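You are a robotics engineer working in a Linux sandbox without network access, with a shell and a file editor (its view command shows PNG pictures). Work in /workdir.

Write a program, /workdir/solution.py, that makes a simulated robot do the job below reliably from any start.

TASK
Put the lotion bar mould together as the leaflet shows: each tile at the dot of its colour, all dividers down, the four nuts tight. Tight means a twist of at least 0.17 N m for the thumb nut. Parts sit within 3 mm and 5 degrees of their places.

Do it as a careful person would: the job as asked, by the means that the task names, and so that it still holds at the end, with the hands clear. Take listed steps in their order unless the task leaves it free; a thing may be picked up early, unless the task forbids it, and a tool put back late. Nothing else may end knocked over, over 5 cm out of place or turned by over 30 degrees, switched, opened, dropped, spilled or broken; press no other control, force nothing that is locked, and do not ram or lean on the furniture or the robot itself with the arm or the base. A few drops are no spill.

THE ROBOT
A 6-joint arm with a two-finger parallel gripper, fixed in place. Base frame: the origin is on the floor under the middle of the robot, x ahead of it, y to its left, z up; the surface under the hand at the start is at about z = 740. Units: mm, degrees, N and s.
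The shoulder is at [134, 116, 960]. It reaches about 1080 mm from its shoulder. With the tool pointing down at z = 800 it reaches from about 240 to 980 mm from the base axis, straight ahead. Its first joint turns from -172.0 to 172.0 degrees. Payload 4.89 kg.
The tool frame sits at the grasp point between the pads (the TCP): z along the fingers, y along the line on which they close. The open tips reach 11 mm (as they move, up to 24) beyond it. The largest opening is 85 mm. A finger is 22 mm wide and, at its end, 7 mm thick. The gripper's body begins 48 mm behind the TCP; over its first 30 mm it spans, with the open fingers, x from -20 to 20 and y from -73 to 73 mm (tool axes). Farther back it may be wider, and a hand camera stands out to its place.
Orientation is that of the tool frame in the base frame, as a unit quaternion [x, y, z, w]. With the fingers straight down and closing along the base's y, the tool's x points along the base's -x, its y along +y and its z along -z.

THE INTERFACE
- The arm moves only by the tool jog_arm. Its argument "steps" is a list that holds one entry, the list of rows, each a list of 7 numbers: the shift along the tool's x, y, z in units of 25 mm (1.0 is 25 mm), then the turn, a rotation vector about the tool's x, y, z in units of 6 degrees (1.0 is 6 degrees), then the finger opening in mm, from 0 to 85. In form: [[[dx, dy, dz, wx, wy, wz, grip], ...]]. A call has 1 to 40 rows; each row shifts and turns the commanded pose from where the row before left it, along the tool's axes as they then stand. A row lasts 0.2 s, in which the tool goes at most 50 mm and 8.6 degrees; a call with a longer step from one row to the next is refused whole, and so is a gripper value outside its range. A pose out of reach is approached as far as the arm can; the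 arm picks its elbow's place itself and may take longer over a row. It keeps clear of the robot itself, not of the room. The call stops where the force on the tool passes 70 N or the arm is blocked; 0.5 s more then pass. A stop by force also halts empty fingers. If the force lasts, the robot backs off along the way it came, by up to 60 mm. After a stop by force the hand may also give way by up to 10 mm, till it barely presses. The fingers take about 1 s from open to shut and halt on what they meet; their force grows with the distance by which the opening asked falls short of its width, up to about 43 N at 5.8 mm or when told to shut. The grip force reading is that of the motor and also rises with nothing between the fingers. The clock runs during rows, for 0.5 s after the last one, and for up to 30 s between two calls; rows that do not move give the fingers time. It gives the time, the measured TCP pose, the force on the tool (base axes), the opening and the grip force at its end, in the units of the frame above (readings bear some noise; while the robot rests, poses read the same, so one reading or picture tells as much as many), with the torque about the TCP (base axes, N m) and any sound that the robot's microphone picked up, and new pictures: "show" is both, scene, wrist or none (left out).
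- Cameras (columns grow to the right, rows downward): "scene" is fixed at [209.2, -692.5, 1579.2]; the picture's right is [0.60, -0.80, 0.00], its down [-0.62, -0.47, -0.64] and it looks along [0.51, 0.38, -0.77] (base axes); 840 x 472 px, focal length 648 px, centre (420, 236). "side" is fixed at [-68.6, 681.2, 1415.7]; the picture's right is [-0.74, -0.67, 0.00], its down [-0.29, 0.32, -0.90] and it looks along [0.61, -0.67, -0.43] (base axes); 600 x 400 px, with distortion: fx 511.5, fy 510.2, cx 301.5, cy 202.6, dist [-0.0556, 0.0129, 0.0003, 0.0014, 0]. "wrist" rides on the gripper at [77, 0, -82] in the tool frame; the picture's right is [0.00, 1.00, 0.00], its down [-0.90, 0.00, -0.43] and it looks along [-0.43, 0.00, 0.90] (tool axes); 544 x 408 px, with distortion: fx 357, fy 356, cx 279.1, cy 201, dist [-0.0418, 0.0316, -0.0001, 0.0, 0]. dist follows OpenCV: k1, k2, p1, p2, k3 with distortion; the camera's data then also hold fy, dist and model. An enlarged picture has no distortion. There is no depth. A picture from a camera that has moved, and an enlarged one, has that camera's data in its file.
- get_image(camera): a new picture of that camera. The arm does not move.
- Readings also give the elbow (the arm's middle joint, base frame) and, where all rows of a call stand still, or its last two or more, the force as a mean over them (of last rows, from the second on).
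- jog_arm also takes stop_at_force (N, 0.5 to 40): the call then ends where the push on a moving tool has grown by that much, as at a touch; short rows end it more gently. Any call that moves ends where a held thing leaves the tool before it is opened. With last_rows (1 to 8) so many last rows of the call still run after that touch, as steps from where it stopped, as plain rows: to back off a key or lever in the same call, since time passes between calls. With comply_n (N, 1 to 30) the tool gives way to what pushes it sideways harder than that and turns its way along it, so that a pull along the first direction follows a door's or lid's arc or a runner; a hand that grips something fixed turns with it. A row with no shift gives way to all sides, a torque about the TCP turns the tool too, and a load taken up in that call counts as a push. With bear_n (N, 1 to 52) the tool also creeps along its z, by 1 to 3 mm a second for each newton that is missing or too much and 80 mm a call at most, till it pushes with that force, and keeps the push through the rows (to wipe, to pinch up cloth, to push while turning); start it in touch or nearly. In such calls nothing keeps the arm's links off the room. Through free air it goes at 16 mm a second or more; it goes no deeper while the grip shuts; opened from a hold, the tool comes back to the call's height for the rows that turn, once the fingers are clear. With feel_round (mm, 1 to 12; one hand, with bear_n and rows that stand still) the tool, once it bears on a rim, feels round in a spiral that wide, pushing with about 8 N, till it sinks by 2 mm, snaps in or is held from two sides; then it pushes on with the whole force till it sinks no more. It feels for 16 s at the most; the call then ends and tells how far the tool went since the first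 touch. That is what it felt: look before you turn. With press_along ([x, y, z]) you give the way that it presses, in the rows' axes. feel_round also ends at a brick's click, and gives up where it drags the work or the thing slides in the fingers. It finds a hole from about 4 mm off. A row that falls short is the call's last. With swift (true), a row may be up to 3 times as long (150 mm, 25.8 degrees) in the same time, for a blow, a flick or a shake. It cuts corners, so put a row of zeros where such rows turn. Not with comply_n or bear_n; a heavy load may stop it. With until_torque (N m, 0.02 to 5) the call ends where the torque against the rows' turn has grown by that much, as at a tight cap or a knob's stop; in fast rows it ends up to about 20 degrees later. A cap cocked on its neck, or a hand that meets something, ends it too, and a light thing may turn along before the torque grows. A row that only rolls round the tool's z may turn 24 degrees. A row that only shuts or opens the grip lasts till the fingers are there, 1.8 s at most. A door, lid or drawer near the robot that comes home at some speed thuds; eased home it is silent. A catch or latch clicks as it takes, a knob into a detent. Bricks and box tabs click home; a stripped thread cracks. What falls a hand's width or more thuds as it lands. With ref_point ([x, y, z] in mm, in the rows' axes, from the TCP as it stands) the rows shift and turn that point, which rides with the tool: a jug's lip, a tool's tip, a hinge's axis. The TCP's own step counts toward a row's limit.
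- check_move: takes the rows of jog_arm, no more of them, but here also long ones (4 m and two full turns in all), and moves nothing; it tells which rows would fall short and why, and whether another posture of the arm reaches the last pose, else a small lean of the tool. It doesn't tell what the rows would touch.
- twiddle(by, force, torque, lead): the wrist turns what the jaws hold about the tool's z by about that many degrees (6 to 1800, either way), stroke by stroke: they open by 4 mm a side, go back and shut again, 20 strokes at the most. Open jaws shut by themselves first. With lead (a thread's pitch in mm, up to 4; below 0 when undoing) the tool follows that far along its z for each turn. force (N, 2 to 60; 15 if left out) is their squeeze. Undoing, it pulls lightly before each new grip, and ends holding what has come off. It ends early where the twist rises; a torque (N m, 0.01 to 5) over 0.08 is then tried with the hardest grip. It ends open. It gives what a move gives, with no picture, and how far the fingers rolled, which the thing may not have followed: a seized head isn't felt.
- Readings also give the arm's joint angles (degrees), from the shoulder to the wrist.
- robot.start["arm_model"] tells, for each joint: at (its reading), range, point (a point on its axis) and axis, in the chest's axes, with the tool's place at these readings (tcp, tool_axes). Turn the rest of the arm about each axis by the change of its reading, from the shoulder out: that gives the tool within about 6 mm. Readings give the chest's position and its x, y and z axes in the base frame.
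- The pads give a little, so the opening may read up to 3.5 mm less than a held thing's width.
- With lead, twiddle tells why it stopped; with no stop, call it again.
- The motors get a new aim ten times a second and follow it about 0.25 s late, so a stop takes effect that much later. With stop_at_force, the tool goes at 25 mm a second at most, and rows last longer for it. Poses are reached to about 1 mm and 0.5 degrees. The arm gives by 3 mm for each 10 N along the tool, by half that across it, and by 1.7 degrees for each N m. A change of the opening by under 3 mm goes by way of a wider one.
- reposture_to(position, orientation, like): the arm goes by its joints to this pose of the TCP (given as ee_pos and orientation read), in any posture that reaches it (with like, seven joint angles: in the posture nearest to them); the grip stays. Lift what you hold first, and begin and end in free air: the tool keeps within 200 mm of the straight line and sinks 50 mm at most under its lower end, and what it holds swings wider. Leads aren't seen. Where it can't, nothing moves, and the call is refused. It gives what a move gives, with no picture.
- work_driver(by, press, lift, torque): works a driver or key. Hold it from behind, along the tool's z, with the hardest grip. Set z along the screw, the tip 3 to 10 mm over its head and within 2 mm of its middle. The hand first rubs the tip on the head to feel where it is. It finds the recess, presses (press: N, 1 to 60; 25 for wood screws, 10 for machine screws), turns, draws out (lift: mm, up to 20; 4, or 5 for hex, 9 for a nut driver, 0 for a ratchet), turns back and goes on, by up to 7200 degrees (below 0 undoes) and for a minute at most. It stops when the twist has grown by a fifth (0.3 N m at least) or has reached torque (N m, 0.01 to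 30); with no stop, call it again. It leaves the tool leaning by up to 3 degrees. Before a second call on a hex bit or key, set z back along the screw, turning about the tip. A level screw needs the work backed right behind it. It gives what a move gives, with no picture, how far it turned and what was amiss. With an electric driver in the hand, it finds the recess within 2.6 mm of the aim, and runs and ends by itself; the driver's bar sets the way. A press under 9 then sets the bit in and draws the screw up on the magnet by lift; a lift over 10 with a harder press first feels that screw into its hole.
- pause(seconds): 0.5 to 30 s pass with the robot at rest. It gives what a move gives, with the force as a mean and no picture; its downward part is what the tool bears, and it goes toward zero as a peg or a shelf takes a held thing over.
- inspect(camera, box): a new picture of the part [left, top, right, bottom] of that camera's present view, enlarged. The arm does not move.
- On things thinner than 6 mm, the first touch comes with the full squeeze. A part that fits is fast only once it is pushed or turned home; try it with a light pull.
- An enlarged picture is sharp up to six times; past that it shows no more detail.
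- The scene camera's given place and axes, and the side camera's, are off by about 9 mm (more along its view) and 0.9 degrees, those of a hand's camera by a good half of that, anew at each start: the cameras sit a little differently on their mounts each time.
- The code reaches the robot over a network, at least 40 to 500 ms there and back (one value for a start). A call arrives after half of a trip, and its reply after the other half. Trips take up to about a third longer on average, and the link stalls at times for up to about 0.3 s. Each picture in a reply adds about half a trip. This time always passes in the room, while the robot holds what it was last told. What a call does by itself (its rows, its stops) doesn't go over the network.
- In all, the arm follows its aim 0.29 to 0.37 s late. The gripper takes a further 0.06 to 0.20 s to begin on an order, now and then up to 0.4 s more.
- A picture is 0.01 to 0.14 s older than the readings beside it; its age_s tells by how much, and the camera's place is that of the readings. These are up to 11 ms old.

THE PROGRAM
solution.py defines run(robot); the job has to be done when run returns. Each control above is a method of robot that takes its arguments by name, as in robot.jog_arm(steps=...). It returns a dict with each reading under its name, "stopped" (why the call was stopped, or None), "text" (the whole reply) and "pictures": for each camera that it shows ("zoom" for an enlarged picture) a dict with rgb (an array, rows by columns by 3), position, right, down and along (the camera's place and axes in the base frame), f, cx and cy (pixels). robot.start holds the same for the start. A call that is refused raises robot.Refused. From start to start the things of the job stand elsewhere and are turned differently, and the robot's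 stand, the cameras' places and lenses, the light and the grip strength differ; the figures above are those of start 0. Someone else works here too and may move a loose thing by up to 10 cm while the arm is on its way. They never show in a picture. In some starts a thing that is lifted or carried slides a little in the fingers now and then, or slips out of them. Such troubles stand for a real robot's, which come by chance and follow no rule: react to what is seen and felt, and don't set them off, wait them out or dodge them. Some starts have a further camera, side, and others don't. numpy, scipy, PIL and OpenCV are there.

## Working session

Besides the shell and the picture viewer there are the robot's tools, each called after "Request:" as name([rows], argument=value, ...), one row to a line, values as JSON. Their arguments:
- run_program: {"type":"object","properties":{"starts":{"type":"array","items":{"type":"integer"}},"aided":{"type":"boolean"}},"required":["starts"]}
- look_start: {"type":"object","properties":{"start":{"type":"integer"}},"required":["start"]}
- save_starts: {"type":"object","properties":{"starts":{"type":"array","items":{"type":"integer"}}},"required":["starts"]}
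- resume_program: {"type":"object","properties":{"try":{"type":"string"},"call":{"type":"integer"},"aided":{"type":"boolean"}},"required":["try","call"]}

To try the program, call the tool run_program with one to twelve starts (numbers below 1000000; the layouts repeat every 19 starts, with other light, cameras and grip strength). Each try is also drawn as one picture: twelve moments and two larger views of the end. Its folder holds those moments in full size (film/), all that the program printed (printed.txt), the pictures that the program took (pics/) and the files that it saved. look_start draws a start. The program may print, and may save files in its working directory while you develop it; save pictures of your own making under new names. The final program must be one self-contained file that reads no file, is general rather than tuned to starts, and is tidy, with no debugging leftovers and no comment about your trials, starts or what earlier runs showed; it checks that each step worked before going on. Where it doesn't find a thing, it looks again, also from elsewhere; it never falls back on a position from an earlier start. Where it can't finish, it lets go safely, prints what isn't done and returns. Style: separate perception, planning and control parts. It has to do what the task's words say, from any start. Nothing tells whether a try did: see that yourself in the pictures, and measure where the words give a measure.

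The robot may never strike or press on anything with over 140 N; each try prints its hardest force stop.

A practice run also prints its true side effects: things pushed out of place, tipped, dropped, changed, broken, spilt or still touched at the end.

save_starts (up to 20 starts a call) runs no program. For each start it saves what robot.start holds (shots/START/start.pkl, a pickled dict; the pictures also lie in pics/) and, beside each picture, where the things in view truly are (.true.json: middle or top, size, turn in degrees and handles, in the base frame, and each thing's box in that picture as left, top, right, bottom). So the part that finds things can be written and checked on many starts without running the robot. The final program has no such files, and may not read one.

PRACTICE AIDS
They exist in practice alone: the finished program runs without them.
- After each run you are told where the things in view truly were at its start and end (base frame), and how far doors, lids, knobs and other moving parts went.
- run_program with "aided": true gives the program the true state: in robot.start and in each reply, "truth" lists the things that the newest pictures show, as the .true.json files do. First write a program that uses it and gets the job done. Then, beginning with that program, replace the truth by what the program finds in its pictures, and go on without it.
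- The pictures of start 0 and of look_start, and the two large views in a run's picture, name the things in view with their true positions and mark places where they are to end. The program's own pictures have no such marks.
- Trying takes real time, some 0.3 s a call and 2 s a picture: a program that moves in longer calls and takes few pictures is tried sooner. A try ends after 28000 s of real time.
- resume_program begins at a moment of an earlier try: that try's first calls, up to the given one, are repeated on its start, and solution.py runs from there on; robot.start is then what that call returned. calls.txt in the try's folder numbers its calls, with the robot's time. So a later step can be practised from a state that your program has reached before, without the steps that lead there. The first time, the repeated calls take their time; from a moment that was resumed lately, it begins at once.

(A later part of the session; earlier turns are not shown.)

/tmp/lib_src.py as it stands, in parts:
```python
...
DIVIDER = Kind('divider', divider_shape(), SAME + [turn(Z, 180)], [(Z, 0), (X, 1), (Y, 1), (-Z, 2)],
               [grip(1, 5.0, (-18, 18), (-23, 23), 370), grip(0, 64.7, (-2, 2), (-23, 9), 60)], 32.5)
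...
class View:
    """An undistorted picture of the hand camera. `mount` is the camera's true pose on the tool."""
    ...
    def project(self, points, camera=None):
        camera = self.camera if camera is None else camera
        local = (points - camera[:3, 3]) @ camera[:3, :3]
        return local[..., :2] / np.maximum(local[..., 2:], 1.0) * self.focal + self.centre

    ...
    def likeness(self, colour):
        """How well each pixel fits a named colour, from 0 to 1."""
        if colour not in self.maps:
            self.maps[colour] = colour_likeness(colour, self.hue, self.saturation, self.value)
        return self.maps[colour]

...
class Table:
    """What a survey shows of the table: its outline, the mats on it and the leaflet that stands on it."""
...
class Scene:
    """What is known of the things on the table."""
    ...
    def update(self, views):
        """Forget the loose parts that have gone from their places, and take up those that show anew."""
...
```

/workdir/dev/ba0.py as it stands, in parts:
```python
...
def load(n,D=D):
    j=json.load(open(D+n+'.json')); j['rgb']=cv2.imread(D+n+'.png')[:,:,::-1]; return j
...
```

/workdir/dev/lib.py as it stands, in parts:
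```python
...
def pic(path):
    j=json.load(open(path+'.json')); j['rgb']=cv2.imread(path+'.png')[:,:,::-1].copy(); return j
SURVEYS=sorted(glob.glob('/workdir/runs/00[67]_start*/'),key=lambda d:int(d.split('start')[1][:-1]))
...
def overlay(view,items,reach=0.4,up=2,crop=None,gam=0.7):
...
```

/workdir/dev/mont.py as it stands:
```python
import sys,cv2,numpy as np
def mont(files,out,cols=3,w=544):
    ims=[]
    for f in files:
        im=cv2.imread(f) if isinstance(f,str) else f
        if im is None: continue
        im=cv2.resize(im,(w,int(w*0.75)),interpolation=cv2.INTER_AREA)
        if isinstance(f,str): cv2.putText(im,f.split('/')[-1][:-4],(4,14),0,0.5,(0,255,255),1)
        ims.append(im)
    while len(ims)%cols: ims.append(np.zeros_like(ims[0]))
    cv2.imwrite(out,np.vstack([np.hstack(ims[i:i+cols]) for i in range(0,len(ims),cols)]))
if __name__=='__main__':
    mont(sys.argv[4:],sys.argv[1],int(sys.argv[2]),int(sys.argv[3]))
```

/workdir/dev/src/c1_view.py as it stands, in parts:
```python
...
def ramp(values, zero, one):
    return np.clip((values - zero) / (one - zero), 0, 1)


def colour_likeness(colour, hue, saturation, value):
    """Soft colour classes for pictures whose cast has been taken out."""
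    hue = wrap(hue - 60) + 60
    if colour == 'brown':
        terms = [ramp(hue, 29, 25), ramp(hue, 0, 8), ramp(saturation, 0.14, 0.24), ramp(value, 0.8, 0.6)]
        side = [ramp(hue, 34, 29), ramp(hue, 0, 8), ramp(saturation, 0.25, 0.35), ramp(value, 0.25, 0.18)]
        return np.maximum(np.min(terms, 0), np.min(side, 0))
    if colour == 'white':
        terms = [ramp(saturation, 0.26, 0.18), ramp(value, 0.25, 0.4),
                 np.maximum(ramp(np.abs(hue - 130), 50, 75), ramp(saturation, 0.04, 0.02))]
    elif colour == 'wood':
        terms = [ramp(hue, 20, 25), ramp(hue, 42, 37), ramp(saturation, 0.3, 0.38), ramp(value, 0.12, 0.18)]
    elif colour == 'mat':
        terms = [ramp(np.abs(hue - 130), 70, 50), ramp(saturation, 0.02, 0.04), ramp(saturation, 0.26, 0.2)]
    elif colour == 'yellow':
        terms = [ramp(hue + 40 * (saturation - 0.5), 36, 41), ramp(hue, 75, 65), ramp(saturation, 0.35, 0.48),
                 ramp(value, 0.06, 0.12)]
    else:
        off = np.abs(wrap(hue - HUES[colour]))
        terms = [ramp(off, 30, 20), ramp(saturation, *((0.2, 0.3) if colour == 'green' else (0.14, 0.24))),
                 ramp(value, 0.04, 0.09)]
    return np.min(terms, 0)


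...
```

View /tmp/m1.png

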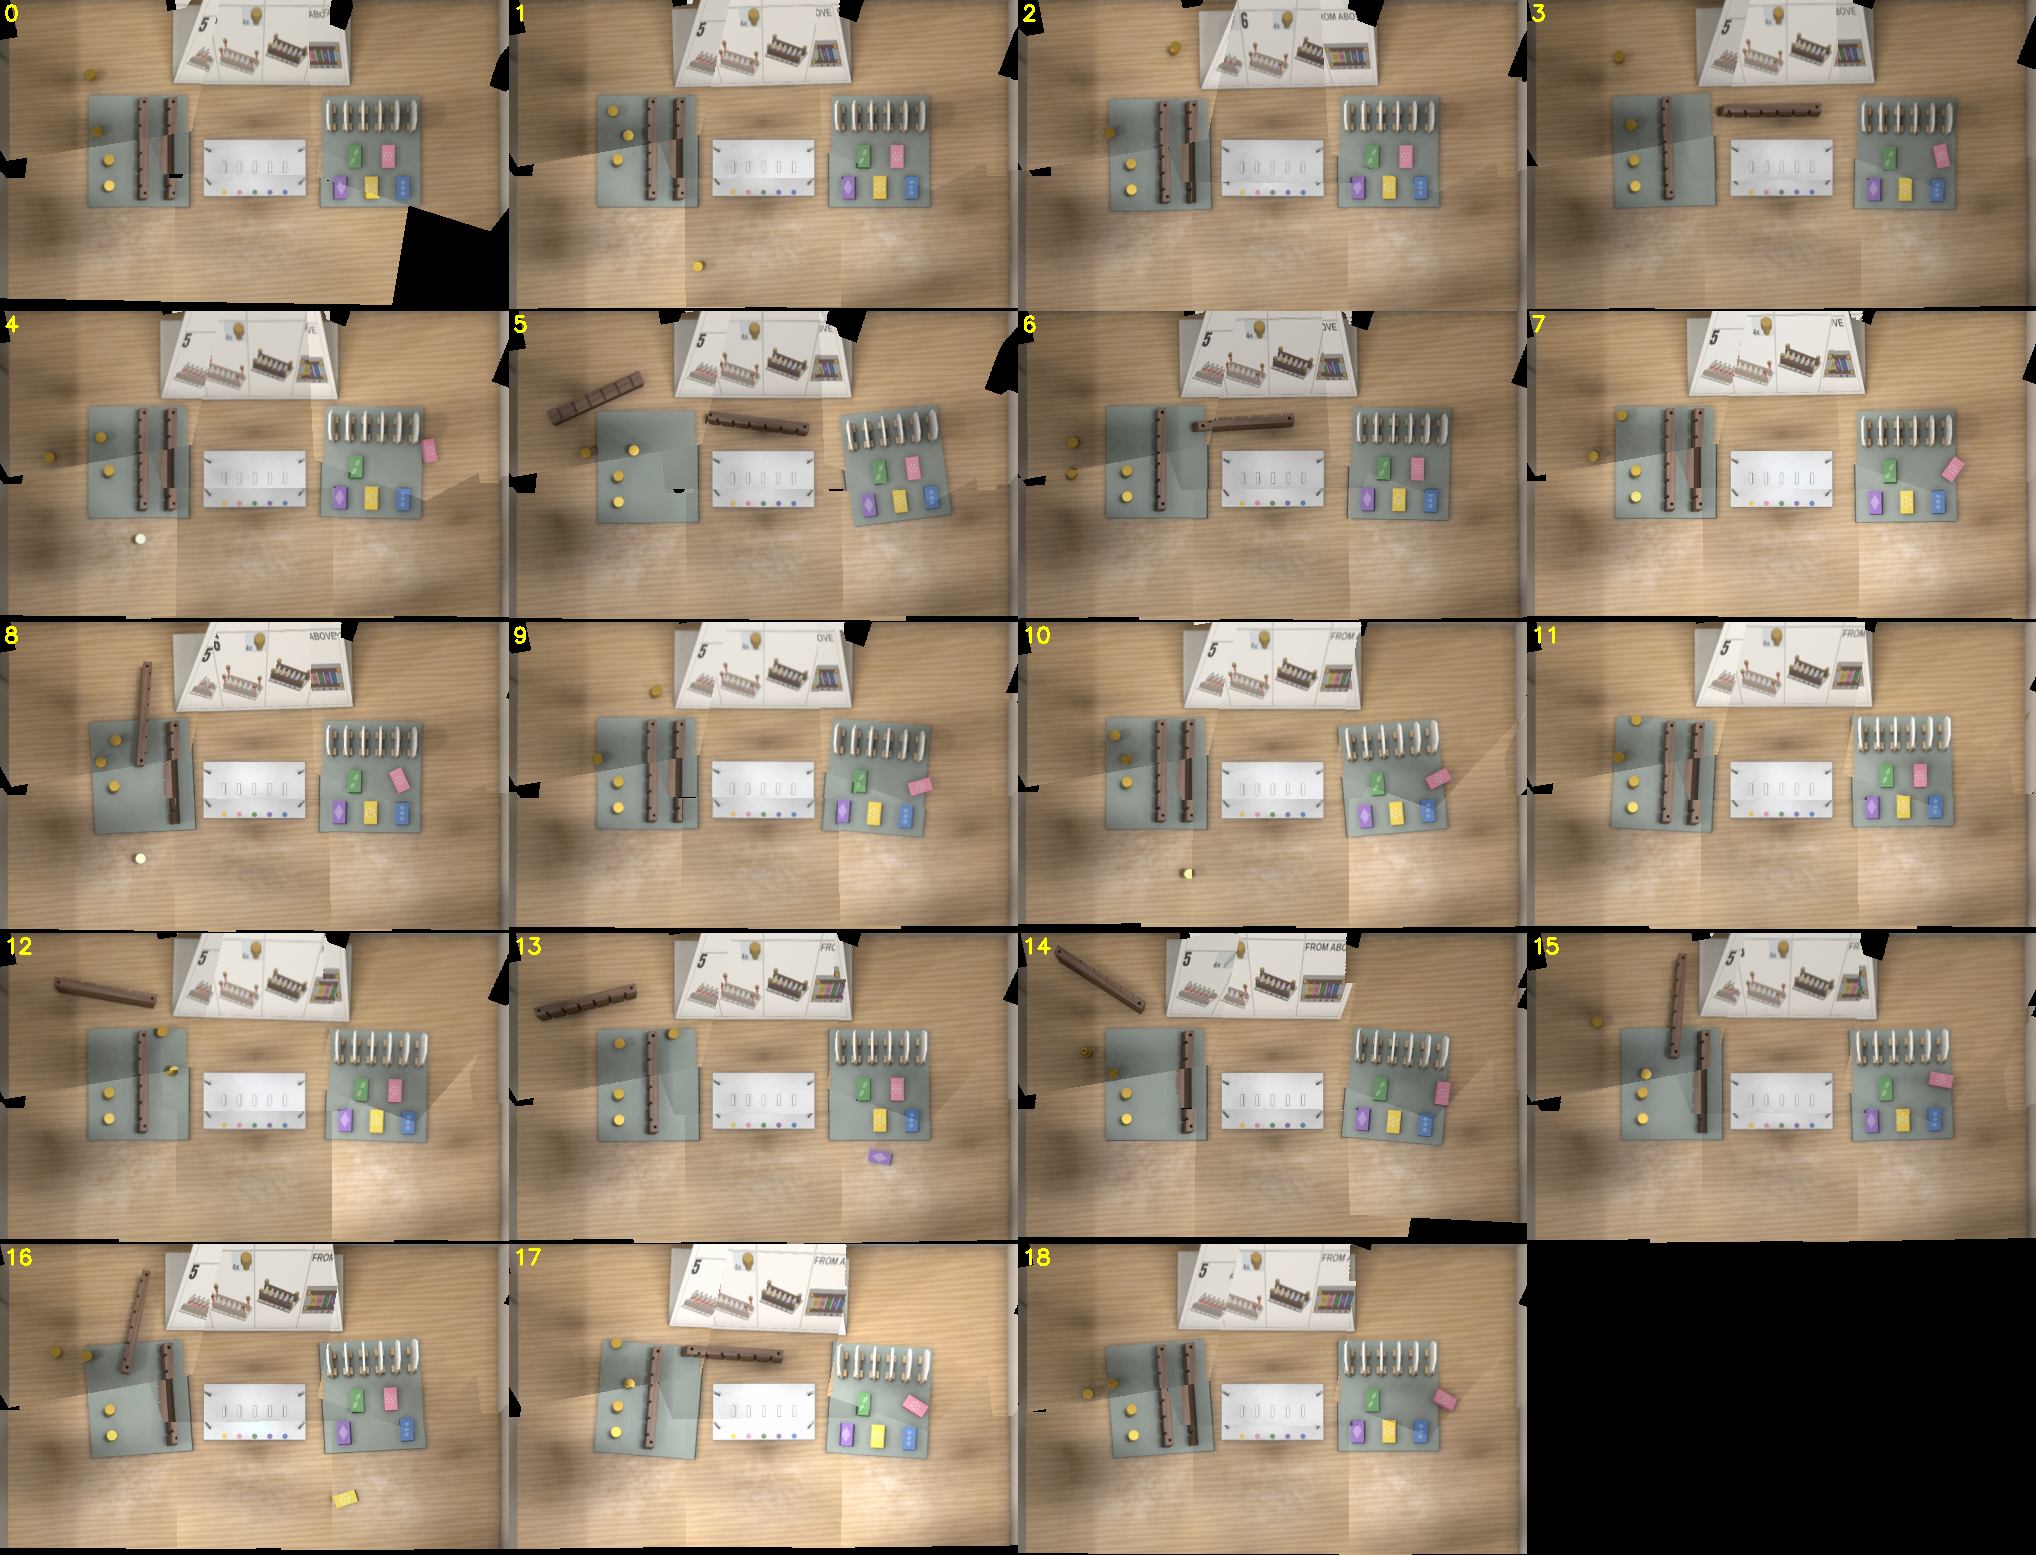

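```bash
cd /workdir/dev; export OMP_NUM_THREADS=1; python3 - <<'E'
import re
p='src/c1_view.py'; s=open(p).read()
s=s.replace("""        terms = [ramp(saturation, 0.26, 0.18), ramp(value, 0.25, 0.4),
                 np.maximum(ramp(np.abs(hue - 130), 50, 75), ramp(saturation, 0.04, 0.02))]""",
"""        terms = [ramp(saturation, 0.26, 0.18), ramp(value, 0.25, 0.4),
                 np.max([ramp(np.abs(hue - 130), 50, 75), ramp(saturation, 0.04, 0.02), ramp(value, 0.72, 0.82)], 0)]""")
s=s.replace("""        terms = [ramp(hue + 40 * (saturation - 0.5), 36, 41), ramp(hue, 75, 65), ramp(saturation, 0.35, 0.48),
                 ramp(value, 0.06, 0.12)]
""","""        terms = [ramp(hue + 40 * (saturation - 0.5), 36, 41), ramp(hue, 75, 65), ramp(saturation, 0.35, 0.48),
                 ramp(value, 0.06, 0.12)]
        glare = [ramp(hue, 46, 52), ramp(hue, 85, 72), ramp(saturation, 0.06, 0.1), ramp(value, 0.82, 0.9)]
        return np.maximum(np.min(terms, 0), np.min(glare, 0))
""")
open(p,'w').write(s)
E
(python3 t_det.py 0 1 2 3 4 5 6 7 8 9 | grep -v '^   ' > /tmp/a.txt &) ; python3 t_det.py 10 11 12 13 14 15 16 17 18 | grep -v '^   ' > /tmp/b.txt; sleep 20; cat /tmp/a.txt /tmp/b.txt | cut -c1-330
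```

```text
0 [5, 2, 7, 4] worst 8.4 acc min 0.27 rej 5 0.23 18s [('divider', 1), ('divider', 1)] [('divider plate', [798.0, -623.0, 772.0], 0, array([ 791., -622.,  777.]), 4, 1)]
1 [5, 2, 6, 4] worst 2.1 acc min 0.4 rej 0 0 15s [] []
2 [5, 2, 6, 4] worst 5.6 acc min 0.32 rej 0 0 17s [] [('divider plate', [698.0, -535.0, 772.0], 0, array([ 699., -536.,  769.]), 0, 0), ('divider plate', [698.0, -573.0, 772.0], 0, array([ 700., -575.,  767.]), 1, 0)]
3 [5, 2, 6, 4] worst 4.8 acc min 0.26 rej 4 0.03 16s [('divider', 2)] [('divider plate', [792.0, -517.0, 772.0], 0, array([ 792., -517.,  776.]), 1, 0), ('divider plate', [792.0, -555.0, 772.0], 0, array([ 791., -554.,  777.]), 1, 0), ('divider plate', [791.0, -593.0, 772.0], 0, array([ 793., -593.,  776.]), 1, 2)]
4 [5, 2, 6, 4] worst 7.1 acc min 0.35 rej 2 0.03 14s [] [('pink stamp tile', [649.0, -717.0, 751.0], 15, array([ 651., -720.,  745.]), 1, 2), ('divider plate', [698.0, -603.0, 772.0], 0, array([ 696., -603.,  776.]), 1, 0), ('divider plate', [697.0, -641.0, 772.0], 0, array([ 695., -640.,  777.]), 0, 0), ('divider plate', [696.0
5 [5, 2, 6, 4] worst 1.5 acc min 0.51 rej 1 0.02 15s [('wall', 2)] []
6 [5, 2, 6, 4] worst 9.2 acc min 0.27 rej 2 0.05 14s [] [('divider plate', [796.0, -449.0, 772.0], 0, array([ 794., -450.,  779.]), 1, 0), ('divider plate', [795.0, -487.0, 772.0], 0, array([ 792., -488.,  781.]), 1, 0), ('divider plate', [794.0, -525.0, 772.0], 0, array([ 792., -525.,  781.]), 1, 0), ('divider plate', [793.0, -
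7 [5, 2, 6, 4] worst 5.8 acc min 0.46 rej 3 0.18 15s [] [('grooved wall', [623.0, 73.0, 765.0], 0, array([629.,  73., 765.]), 0, 0)]
8 [5, 2, 6, 4] worst 15.7 acc min 0.44 rej 2 0.03 18s [] [('grooved wall', [620.0, 98.0, 765.0], 0, array([626.,  98., 765.]), 0, 0), ('grooved wall', [757.0, 170.0, 765.0], 4, array([741., 172., 767.]), 4, 0)]
9 [5, 2, 6, 4] worst 5.6 acc min 0.3 rej 4 0.25 23s [('divider', 2)] [('divider plate', [682.0, -534.0, 772.0], 0, array([ 685., -534.,  767.]), 1, 0), ('divider plate', [679.0, -572.0, 772.0], 0, array([ 682., -573.,  767.]), 0, 0)]
10 [5, 2, 6, 4] worst 1.8 acc min 0.57 rej 4 0.15 19s [] []
11 [5, 2, 6, 4] worst 2.1 acc min 0.45 rej 6 0.15 21s [] []
12 [5, 2, 6, 4] worst 1.4 acc min 0.43 rej 0 0 17s [] []
13 [5, 2, 6, 4] worst 1.5 acc min 0.35 rej 2 0.04 15s [] []
14 [5, 2, 6, 4] worst 3.0 acc min 0.45 rej 1 0.13 13s [('nut', 2)] [('divider plate', [792.0, -574.0, 772.0], 0, array([ 791., -574.,  775.]), 0, 0)]
15 [5, 2, 6, 4] worst 7.6 acc min 0.5 rej 1 0.24 14s [] [('grooved wall', [852.0, 54.0, 763.0], 3, array([860.,  53., 762.]), 3, 0), ('divider plate', [751.0, -542.0, 772.0], 0, array([ 749., -542.,  775.]), 0, 0)]
16 [5, 2, 5, 4] worst 38.1 acc min 0.42 rej 1 0.22 13s [] [('grooved wall', [720.0, 59.0, 765.0], 0, array([726.,  59., 765.]), 0, 0), ('grooved wall', [890.0, 139.0, 763.0], 3, array([904., 135., 762.]), 3, 0), ('divider plate', [793.0, -334.0, 772.0], 0, array([ 796., -372.,  772.]), 0, 0)]
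17 [5, 2, 6, 4] worst 4.3 acc min 0.5 rej 5 0.04 18s [] [('pink stamp tile', [644.0, -561.0, 754.0], 0, array([ 643., -560.,  757.]), 0, 2), ('divider plate', [735.0, -502.0, 772.0], 0, array([ 733., -502.,  776.]), 1, 0), ('divider plate', [730.0, -578.0, 772.0], 0, array([ 729., -577.,  776.]), 0, 0)]
18 [5, 2, 6, 4] worst 13.9 acc min 0.46 rej 1 0.03 19s [] [('pink stamp tile', [609.0, -611.0, 752.0], 12, array([ 612., -613.,  746.]), 2, 0), ('grooved wall', [620.0, 0.0, 765.0], 0, array([634.,   1., 766.]), 0, 0)]
```

```bash
cd /workdir/dev; export OMP_NUM_THREADS=1; cat > /tmp/t.py <<'E'
import sys; sys.path.insert(0,'/workdir/dev')
from lib import *
import lib
lib.log=lambda *a:None
cal=pickle.load(open('cal.pkl','rb')); ims=[]
for k in map(int,sys.argv[1:]):
    D=SURVEYS[k]; mount,m,w,cols=cal[D]
    vs=[View(pic(D+f'v{i}'),mount,w) for i in range(6)]
    s=Scene(Table(vs,m),m,cols); s.update(vs)
    c=np.mean([p.place for p in s.parts if p.kind is DIVIDER],0)
    for v in vs[:2]:
        im=overlay(v,[(p.kind.shape,p.colour,p.frame) for p in s.parts if p.kind is DIVIDER],up=3)
        px=v.project(c)*3
        ims.append(cv2.getRectSubPix(im,(720,540),tuple(map(float,px))))
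    v=vs[0]; ims.append(cv2.getRectSubPix(cv2.resize(np.uint8(255*v.likeness('white'))[...,None].repeat(3,2),None,fx=3,fy=3),(720,540),tuple(map(float,v.project(c)*3))))
mont(ims,'/tmp/m1.png',3,640)
E
python3 /tmp/t.py 0 6 16
```

```text
(no output)
```

View /tmp/m1.png

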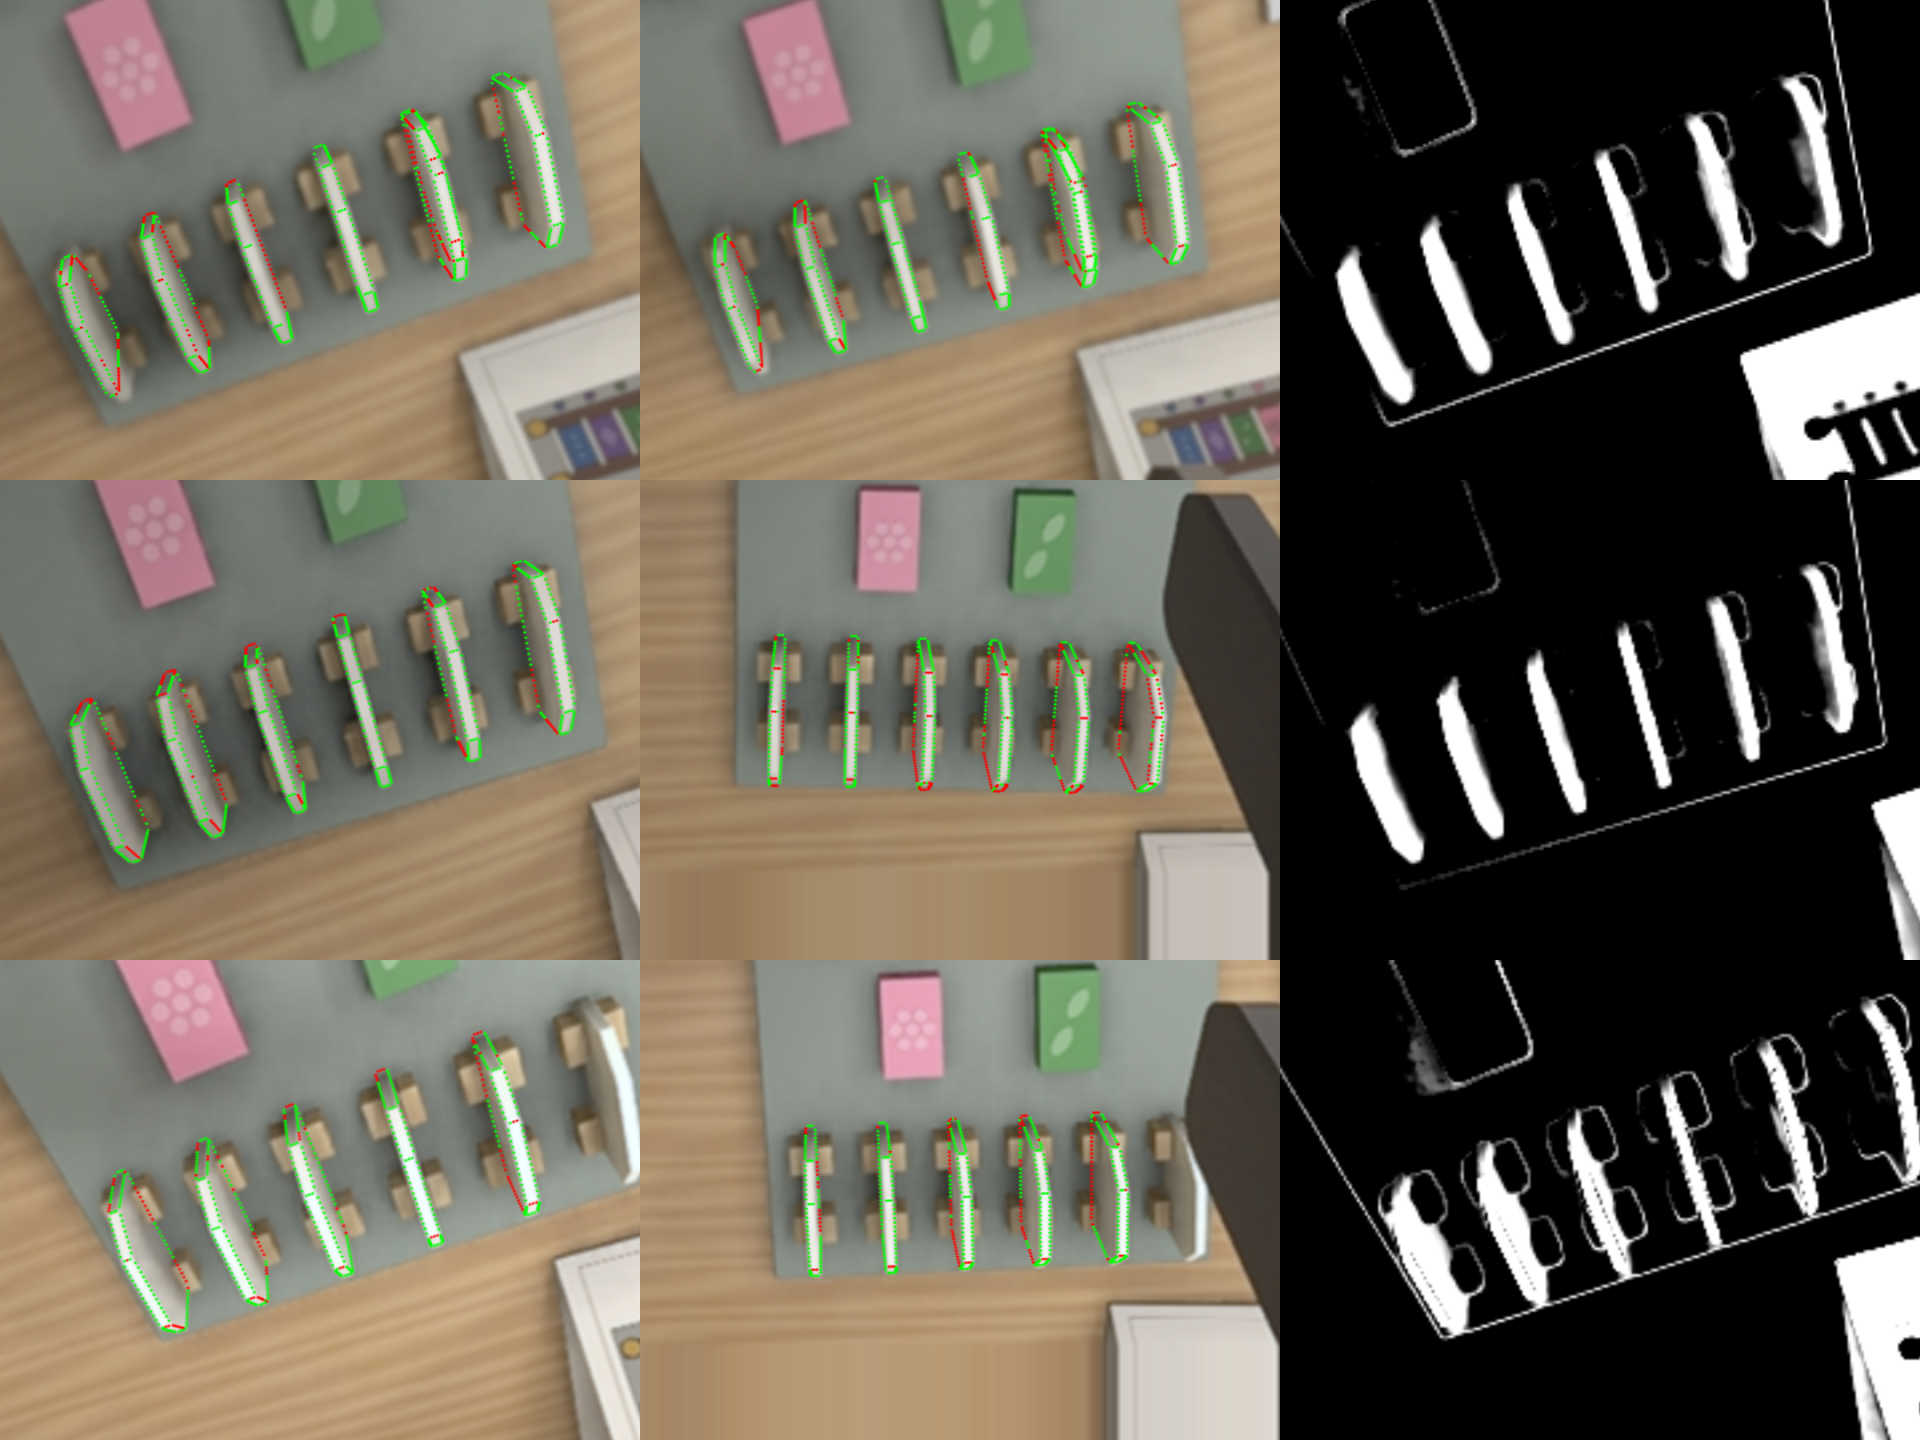

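```bash
cd /workdir/runs; ls 012_start0 | head -40; cut -c1-260 012_start0/log.txt | tail -50; cut -c1-400 012_start0/printed.txt | tail -30
```

```text
calls.txt
film
film.png
log.txt
nut0_done.json
nut0_done.png
nut0_feel.json
nut0_feel.png
nut0_grip.json
nut0_grip.png
nut0_hand.json
nut0_hand.png
nut0_handz.json
nut0_handz.png
nut0_in.json
nut0_in.png
nut0_over.json
nut0_over.png
nut0_pre.json
nut0_pre.png
nut0_sc.json
nut0_sc.png
nut0_t0.json
nut0_t0.png
nut0_t1.json
nut0_t1.png
nut0_t2.json
nut0_t2.png
nut1_done.json
nut1_done.png
nut1_grip.json
nut1_grip.png
nut1_hand.json
nut1_hand.png
nut1_handz.json
nut1_handz.png
nut1_in.json
nut1_in.png
nut1_over.json
nut1_over.png
 go [693.1 103.3 848.3] err [ 0.5 -0.7 -0. ] 0.3 F [0.1, 0.4, 0.2] [0.0, 0.0, 0.0] w 24.4 42.8 t 642.7  []
 go [693.2 103.2 920. ] err [ 0.3 -0.7 -0.4] 0.2 F [0.6, -0.3, -0.7] [0.04, 0.03, 0.01] w 24.4 42.8 t 644.9  []
 go [ 722.  -137.8  923.7] err [ 0.4 -0.5  0.2] 0.3 F [-0.4, 0.4, -0.7] [0.01, 0.01, -0.01] w 24.4 42.7 t 647.2  []
 go [ 722.  -137.8  836.4] err [ 0.7 -0.5 -0.7] 0.3 F [0.9, -0.1, -0.8] [-0.02, -0.05, -0.01] w 24.4 42.8 t 649.4  []
nut1 down go [ 722.  -137.8  817.4] err [ 0.2 -0.4 11.6] 0.3 F [-0.6, -1.2, -0.5] [0.03, -0.08, -0.02] w 24.4 42.9 t 651.7 stopped in row 6: the force on the tool changed by as much as was asked; the commanded pose now lies on the row's line, as far along as t
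down twiddle time_s: 718.2
ee_pos: [722.3, -138.4, 826.8]
orientation: [0.996, 0.088, -0.002, 0.0]
wrist_force: [0.5, -0.4, -0.1]
mean force: [-0.11, -0.07, -0.38]
moment: [0.0, 0.01, -0.03]
gripper_width: 36.3
finger_force: 0.0
joint angles: [-23.2, 36.1, 0.0, 90.7, 126.4, 90.2, 146.7]
elbow: [292.4, -92.0, 1305.2]
chest position: [0.1, -0.0, 960.0]
chest axes: [[1.0, 0.0, 0.0], [0.0, 1.0, 0.0], [0.0, 0.0, 1.0]]
fingers rolled: 1070.0
strokes: 7
down twiddle time_s: 781.8
ee_pos: [721.7, -138.7, 825.2]
orientation: [0.996, 0.09, 0.0, -0.006]
wrist_force: [0.0, 1.0, 0.7]
mean force: [-0.04, 0.31, 0.15]
moment: [0.01, -0.01, -0.04]
gripper_width: 34.9
finger_force: 0.0
joint angles: [-23.5, 36.1, 0.0, 90.8, 126.6, 89.4, 146.2]
elbow: [294.6, -95.2, 1305.0]
chest position: [0.1, -0.0, 960.0]
chest axes: [[1.0, 0.0, 0.0], [0.0, 1.0, 0.0], [0.0, 0.0, 1.0]]
fingers rolled: 900.0
strokes: 6
down twiddle time_s: 828.4
ee_pos: [721.2, -138.6, 825.3]
orientation: [0.166, 0.986, 0.005, 0.001]
wrist_force: [0.5, -0.3, 0.6]
mean force: [-0.11, -0.16, 0.18]
moment: [0.05, -0.01, -0.01]
gripper_width: 35.0
finger_force: 0.1
joint angles: [-23.5, 35.9, 0.0, 91.2, 127.1, 89.4, -4.3]
elbow: [293.6, -94.8, 1303.8]
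chest position: [0.1, -0.0, 960.0]
chest axes: [[1.0, 0.0, 0.0], [0.0, 1.0, 0.0], [0.0, 0.0, 1.0]]
fingers rolled: 380.0
strokes: 5
stopped: the twist at the wrist rose to the torque asked for
 go [ 721.2 -138.6  825.3] err [ 0.   0.  -0.1] 0.0 F [1.2, 0.1, -0.4] [0.0, -0.01, 0.0] w 42.3 0.0 t 830.3  []
 go [ 721.2 -138.6  875.3] err [0.2 0.2 0.1] 0.0 F [-0.1, -0.7, -0.6] [-0.02, -0.01, 0.03] w 42.3 0.1 t 832.3  []
```

```bash
cd /workdir/runs; grep -h -i -E "short|check" 00[6-9]*/log.txt 01*/log.txt */printed.txt | cut -c1-420 | sort -u | head -12; grep -h -o -E "stopped in row.{0,200}" */log.txt | sed 's/[0-9.]\+/N/g' | sort | uniq -c | sort -rn | head -5; cat 012_start0/calls.txt | tail -12 | cut -c1-200
```

```text
 go [ 502.  -197.7  767. ] err [147.8 263.1 133.5] 96.3 F [-0.1, 0.6, 0.2] [0.02, 0.02, 0.0] w 0.0 28.8 t 214.7  ['out of reach, approached as far as the arm can: row 1 (row 1: joint 6 at its end (1 is at the shoulder); short by 15.0 mm and 5.0 degrees)']
 go [ 502.  -197.7  900. ] err [149.8 266.9   2.2] 96.7 F [0.0, 0.2, -0.8] [-0.01, 0.03, 0.01] w 0.0 28.5 t 213.8  ['out of reach, approached as far as the arm can: row 11 (row 11: joint 6 at its end (1 is at the shoulder); short by 6.0 mm and 3.0 degrees)']
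go [ 559.3 -618.  1112.9] -> [574.3, -607.4, 1105.9] [19.7  4.6] F [-0.4, -0.2, 0.4] [-0.03, -0.01, 0.03] w 84.9 0.1 t 34.3 houlder); short by 20.0 mm and 5.0 degrees)
go [ 559.3 -618.  1112.9] -> [697.0, -564.4, 1083.1] [150.7  23.7] F [0.8, -0.3, -0.4] [-0.02, 0.01, 0.01] w 85.4 0.1 t 34.9  short by 37.0 mm and 6.0 degrees)
go [ 565.7 -511.  1100.3] -> [533.7, -313.0, 1112.9] [201.   91.6] F [0.8, -0.3, -0.6] [0.02, -0.02, -0.01] w 85.0 0.0 t 4.6 bot's body; short by 14.0 mm and 6.0 degrees)
go [ 565.7 -511.  1100.3] -> [533.8, -316.3, 1113.1] [197.7  62.5] F [-0.4, -0.2, 0.8] [0.0, -0.01, -0.02] w 70.6 0.1 t 9.3 t's body; short by 25.0 mm and 8.0 degrees)
go [ 565.7 -511.  1100.3] -> [534.6, -315.8, 1112.9] [198.1  62.5] F [-0.4, -1.0, 0.8] [0.0, -0.02, -0.02] w 85.0 0.1 t 6.5 bot's body; short by 22.0 mm and 7.0 degrees)
go [ 743.4 -563.5 1078.9] -> [733.2, -552.1, 1077.6] [15.4  1.4] F [-0.1, -0.3, 1.0] [-0.01, 0.0, 0.0] w 85.4 0.1 t 32.8  short by 18.0 mm and 1.0 degrees)
{'stopped': None, 'text': 'would fall short: row 1 (row 1: joint 3 at its end (1 is at the shoulder); short by 298.0 mm and 0.0 degrees; no clear posture reaches the last pose from here)', 'would fall short': 'row 1 (row 1: joint 3 at its end (1 is at the shoulder); short by 298.0 mm and 0.0 degrees; no clear posture reaches the last pose from here)', 'pictures': {}}
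     11 stopped in row N: the force on the tool changed by as much as was asked; the commanded pose now lies on the row's line, as far along as the tool got []
      1 stopped in row N: it sank and bears again, or is held from two sides; the commanded pose is now the measured one ['the tool went since the first touch: [-N, -N, -N]']
      1 stopped in row N: it sank and bears again, or is held from two sides; the commanded pose is now the measured one
332 651.7 s jog_arm
333 652.0 s inspect
334 652.4 s inspect
335 718.2 s twiddle
336 718.5 s inspect
337 781.8 s twiddle
338 782.0 s inspect
339 828.4 s twiddle
340 828.6 s inspect
341 830.3 s jog_arm
342 832.3 s jog_arm
343 832.5 s inspect
```

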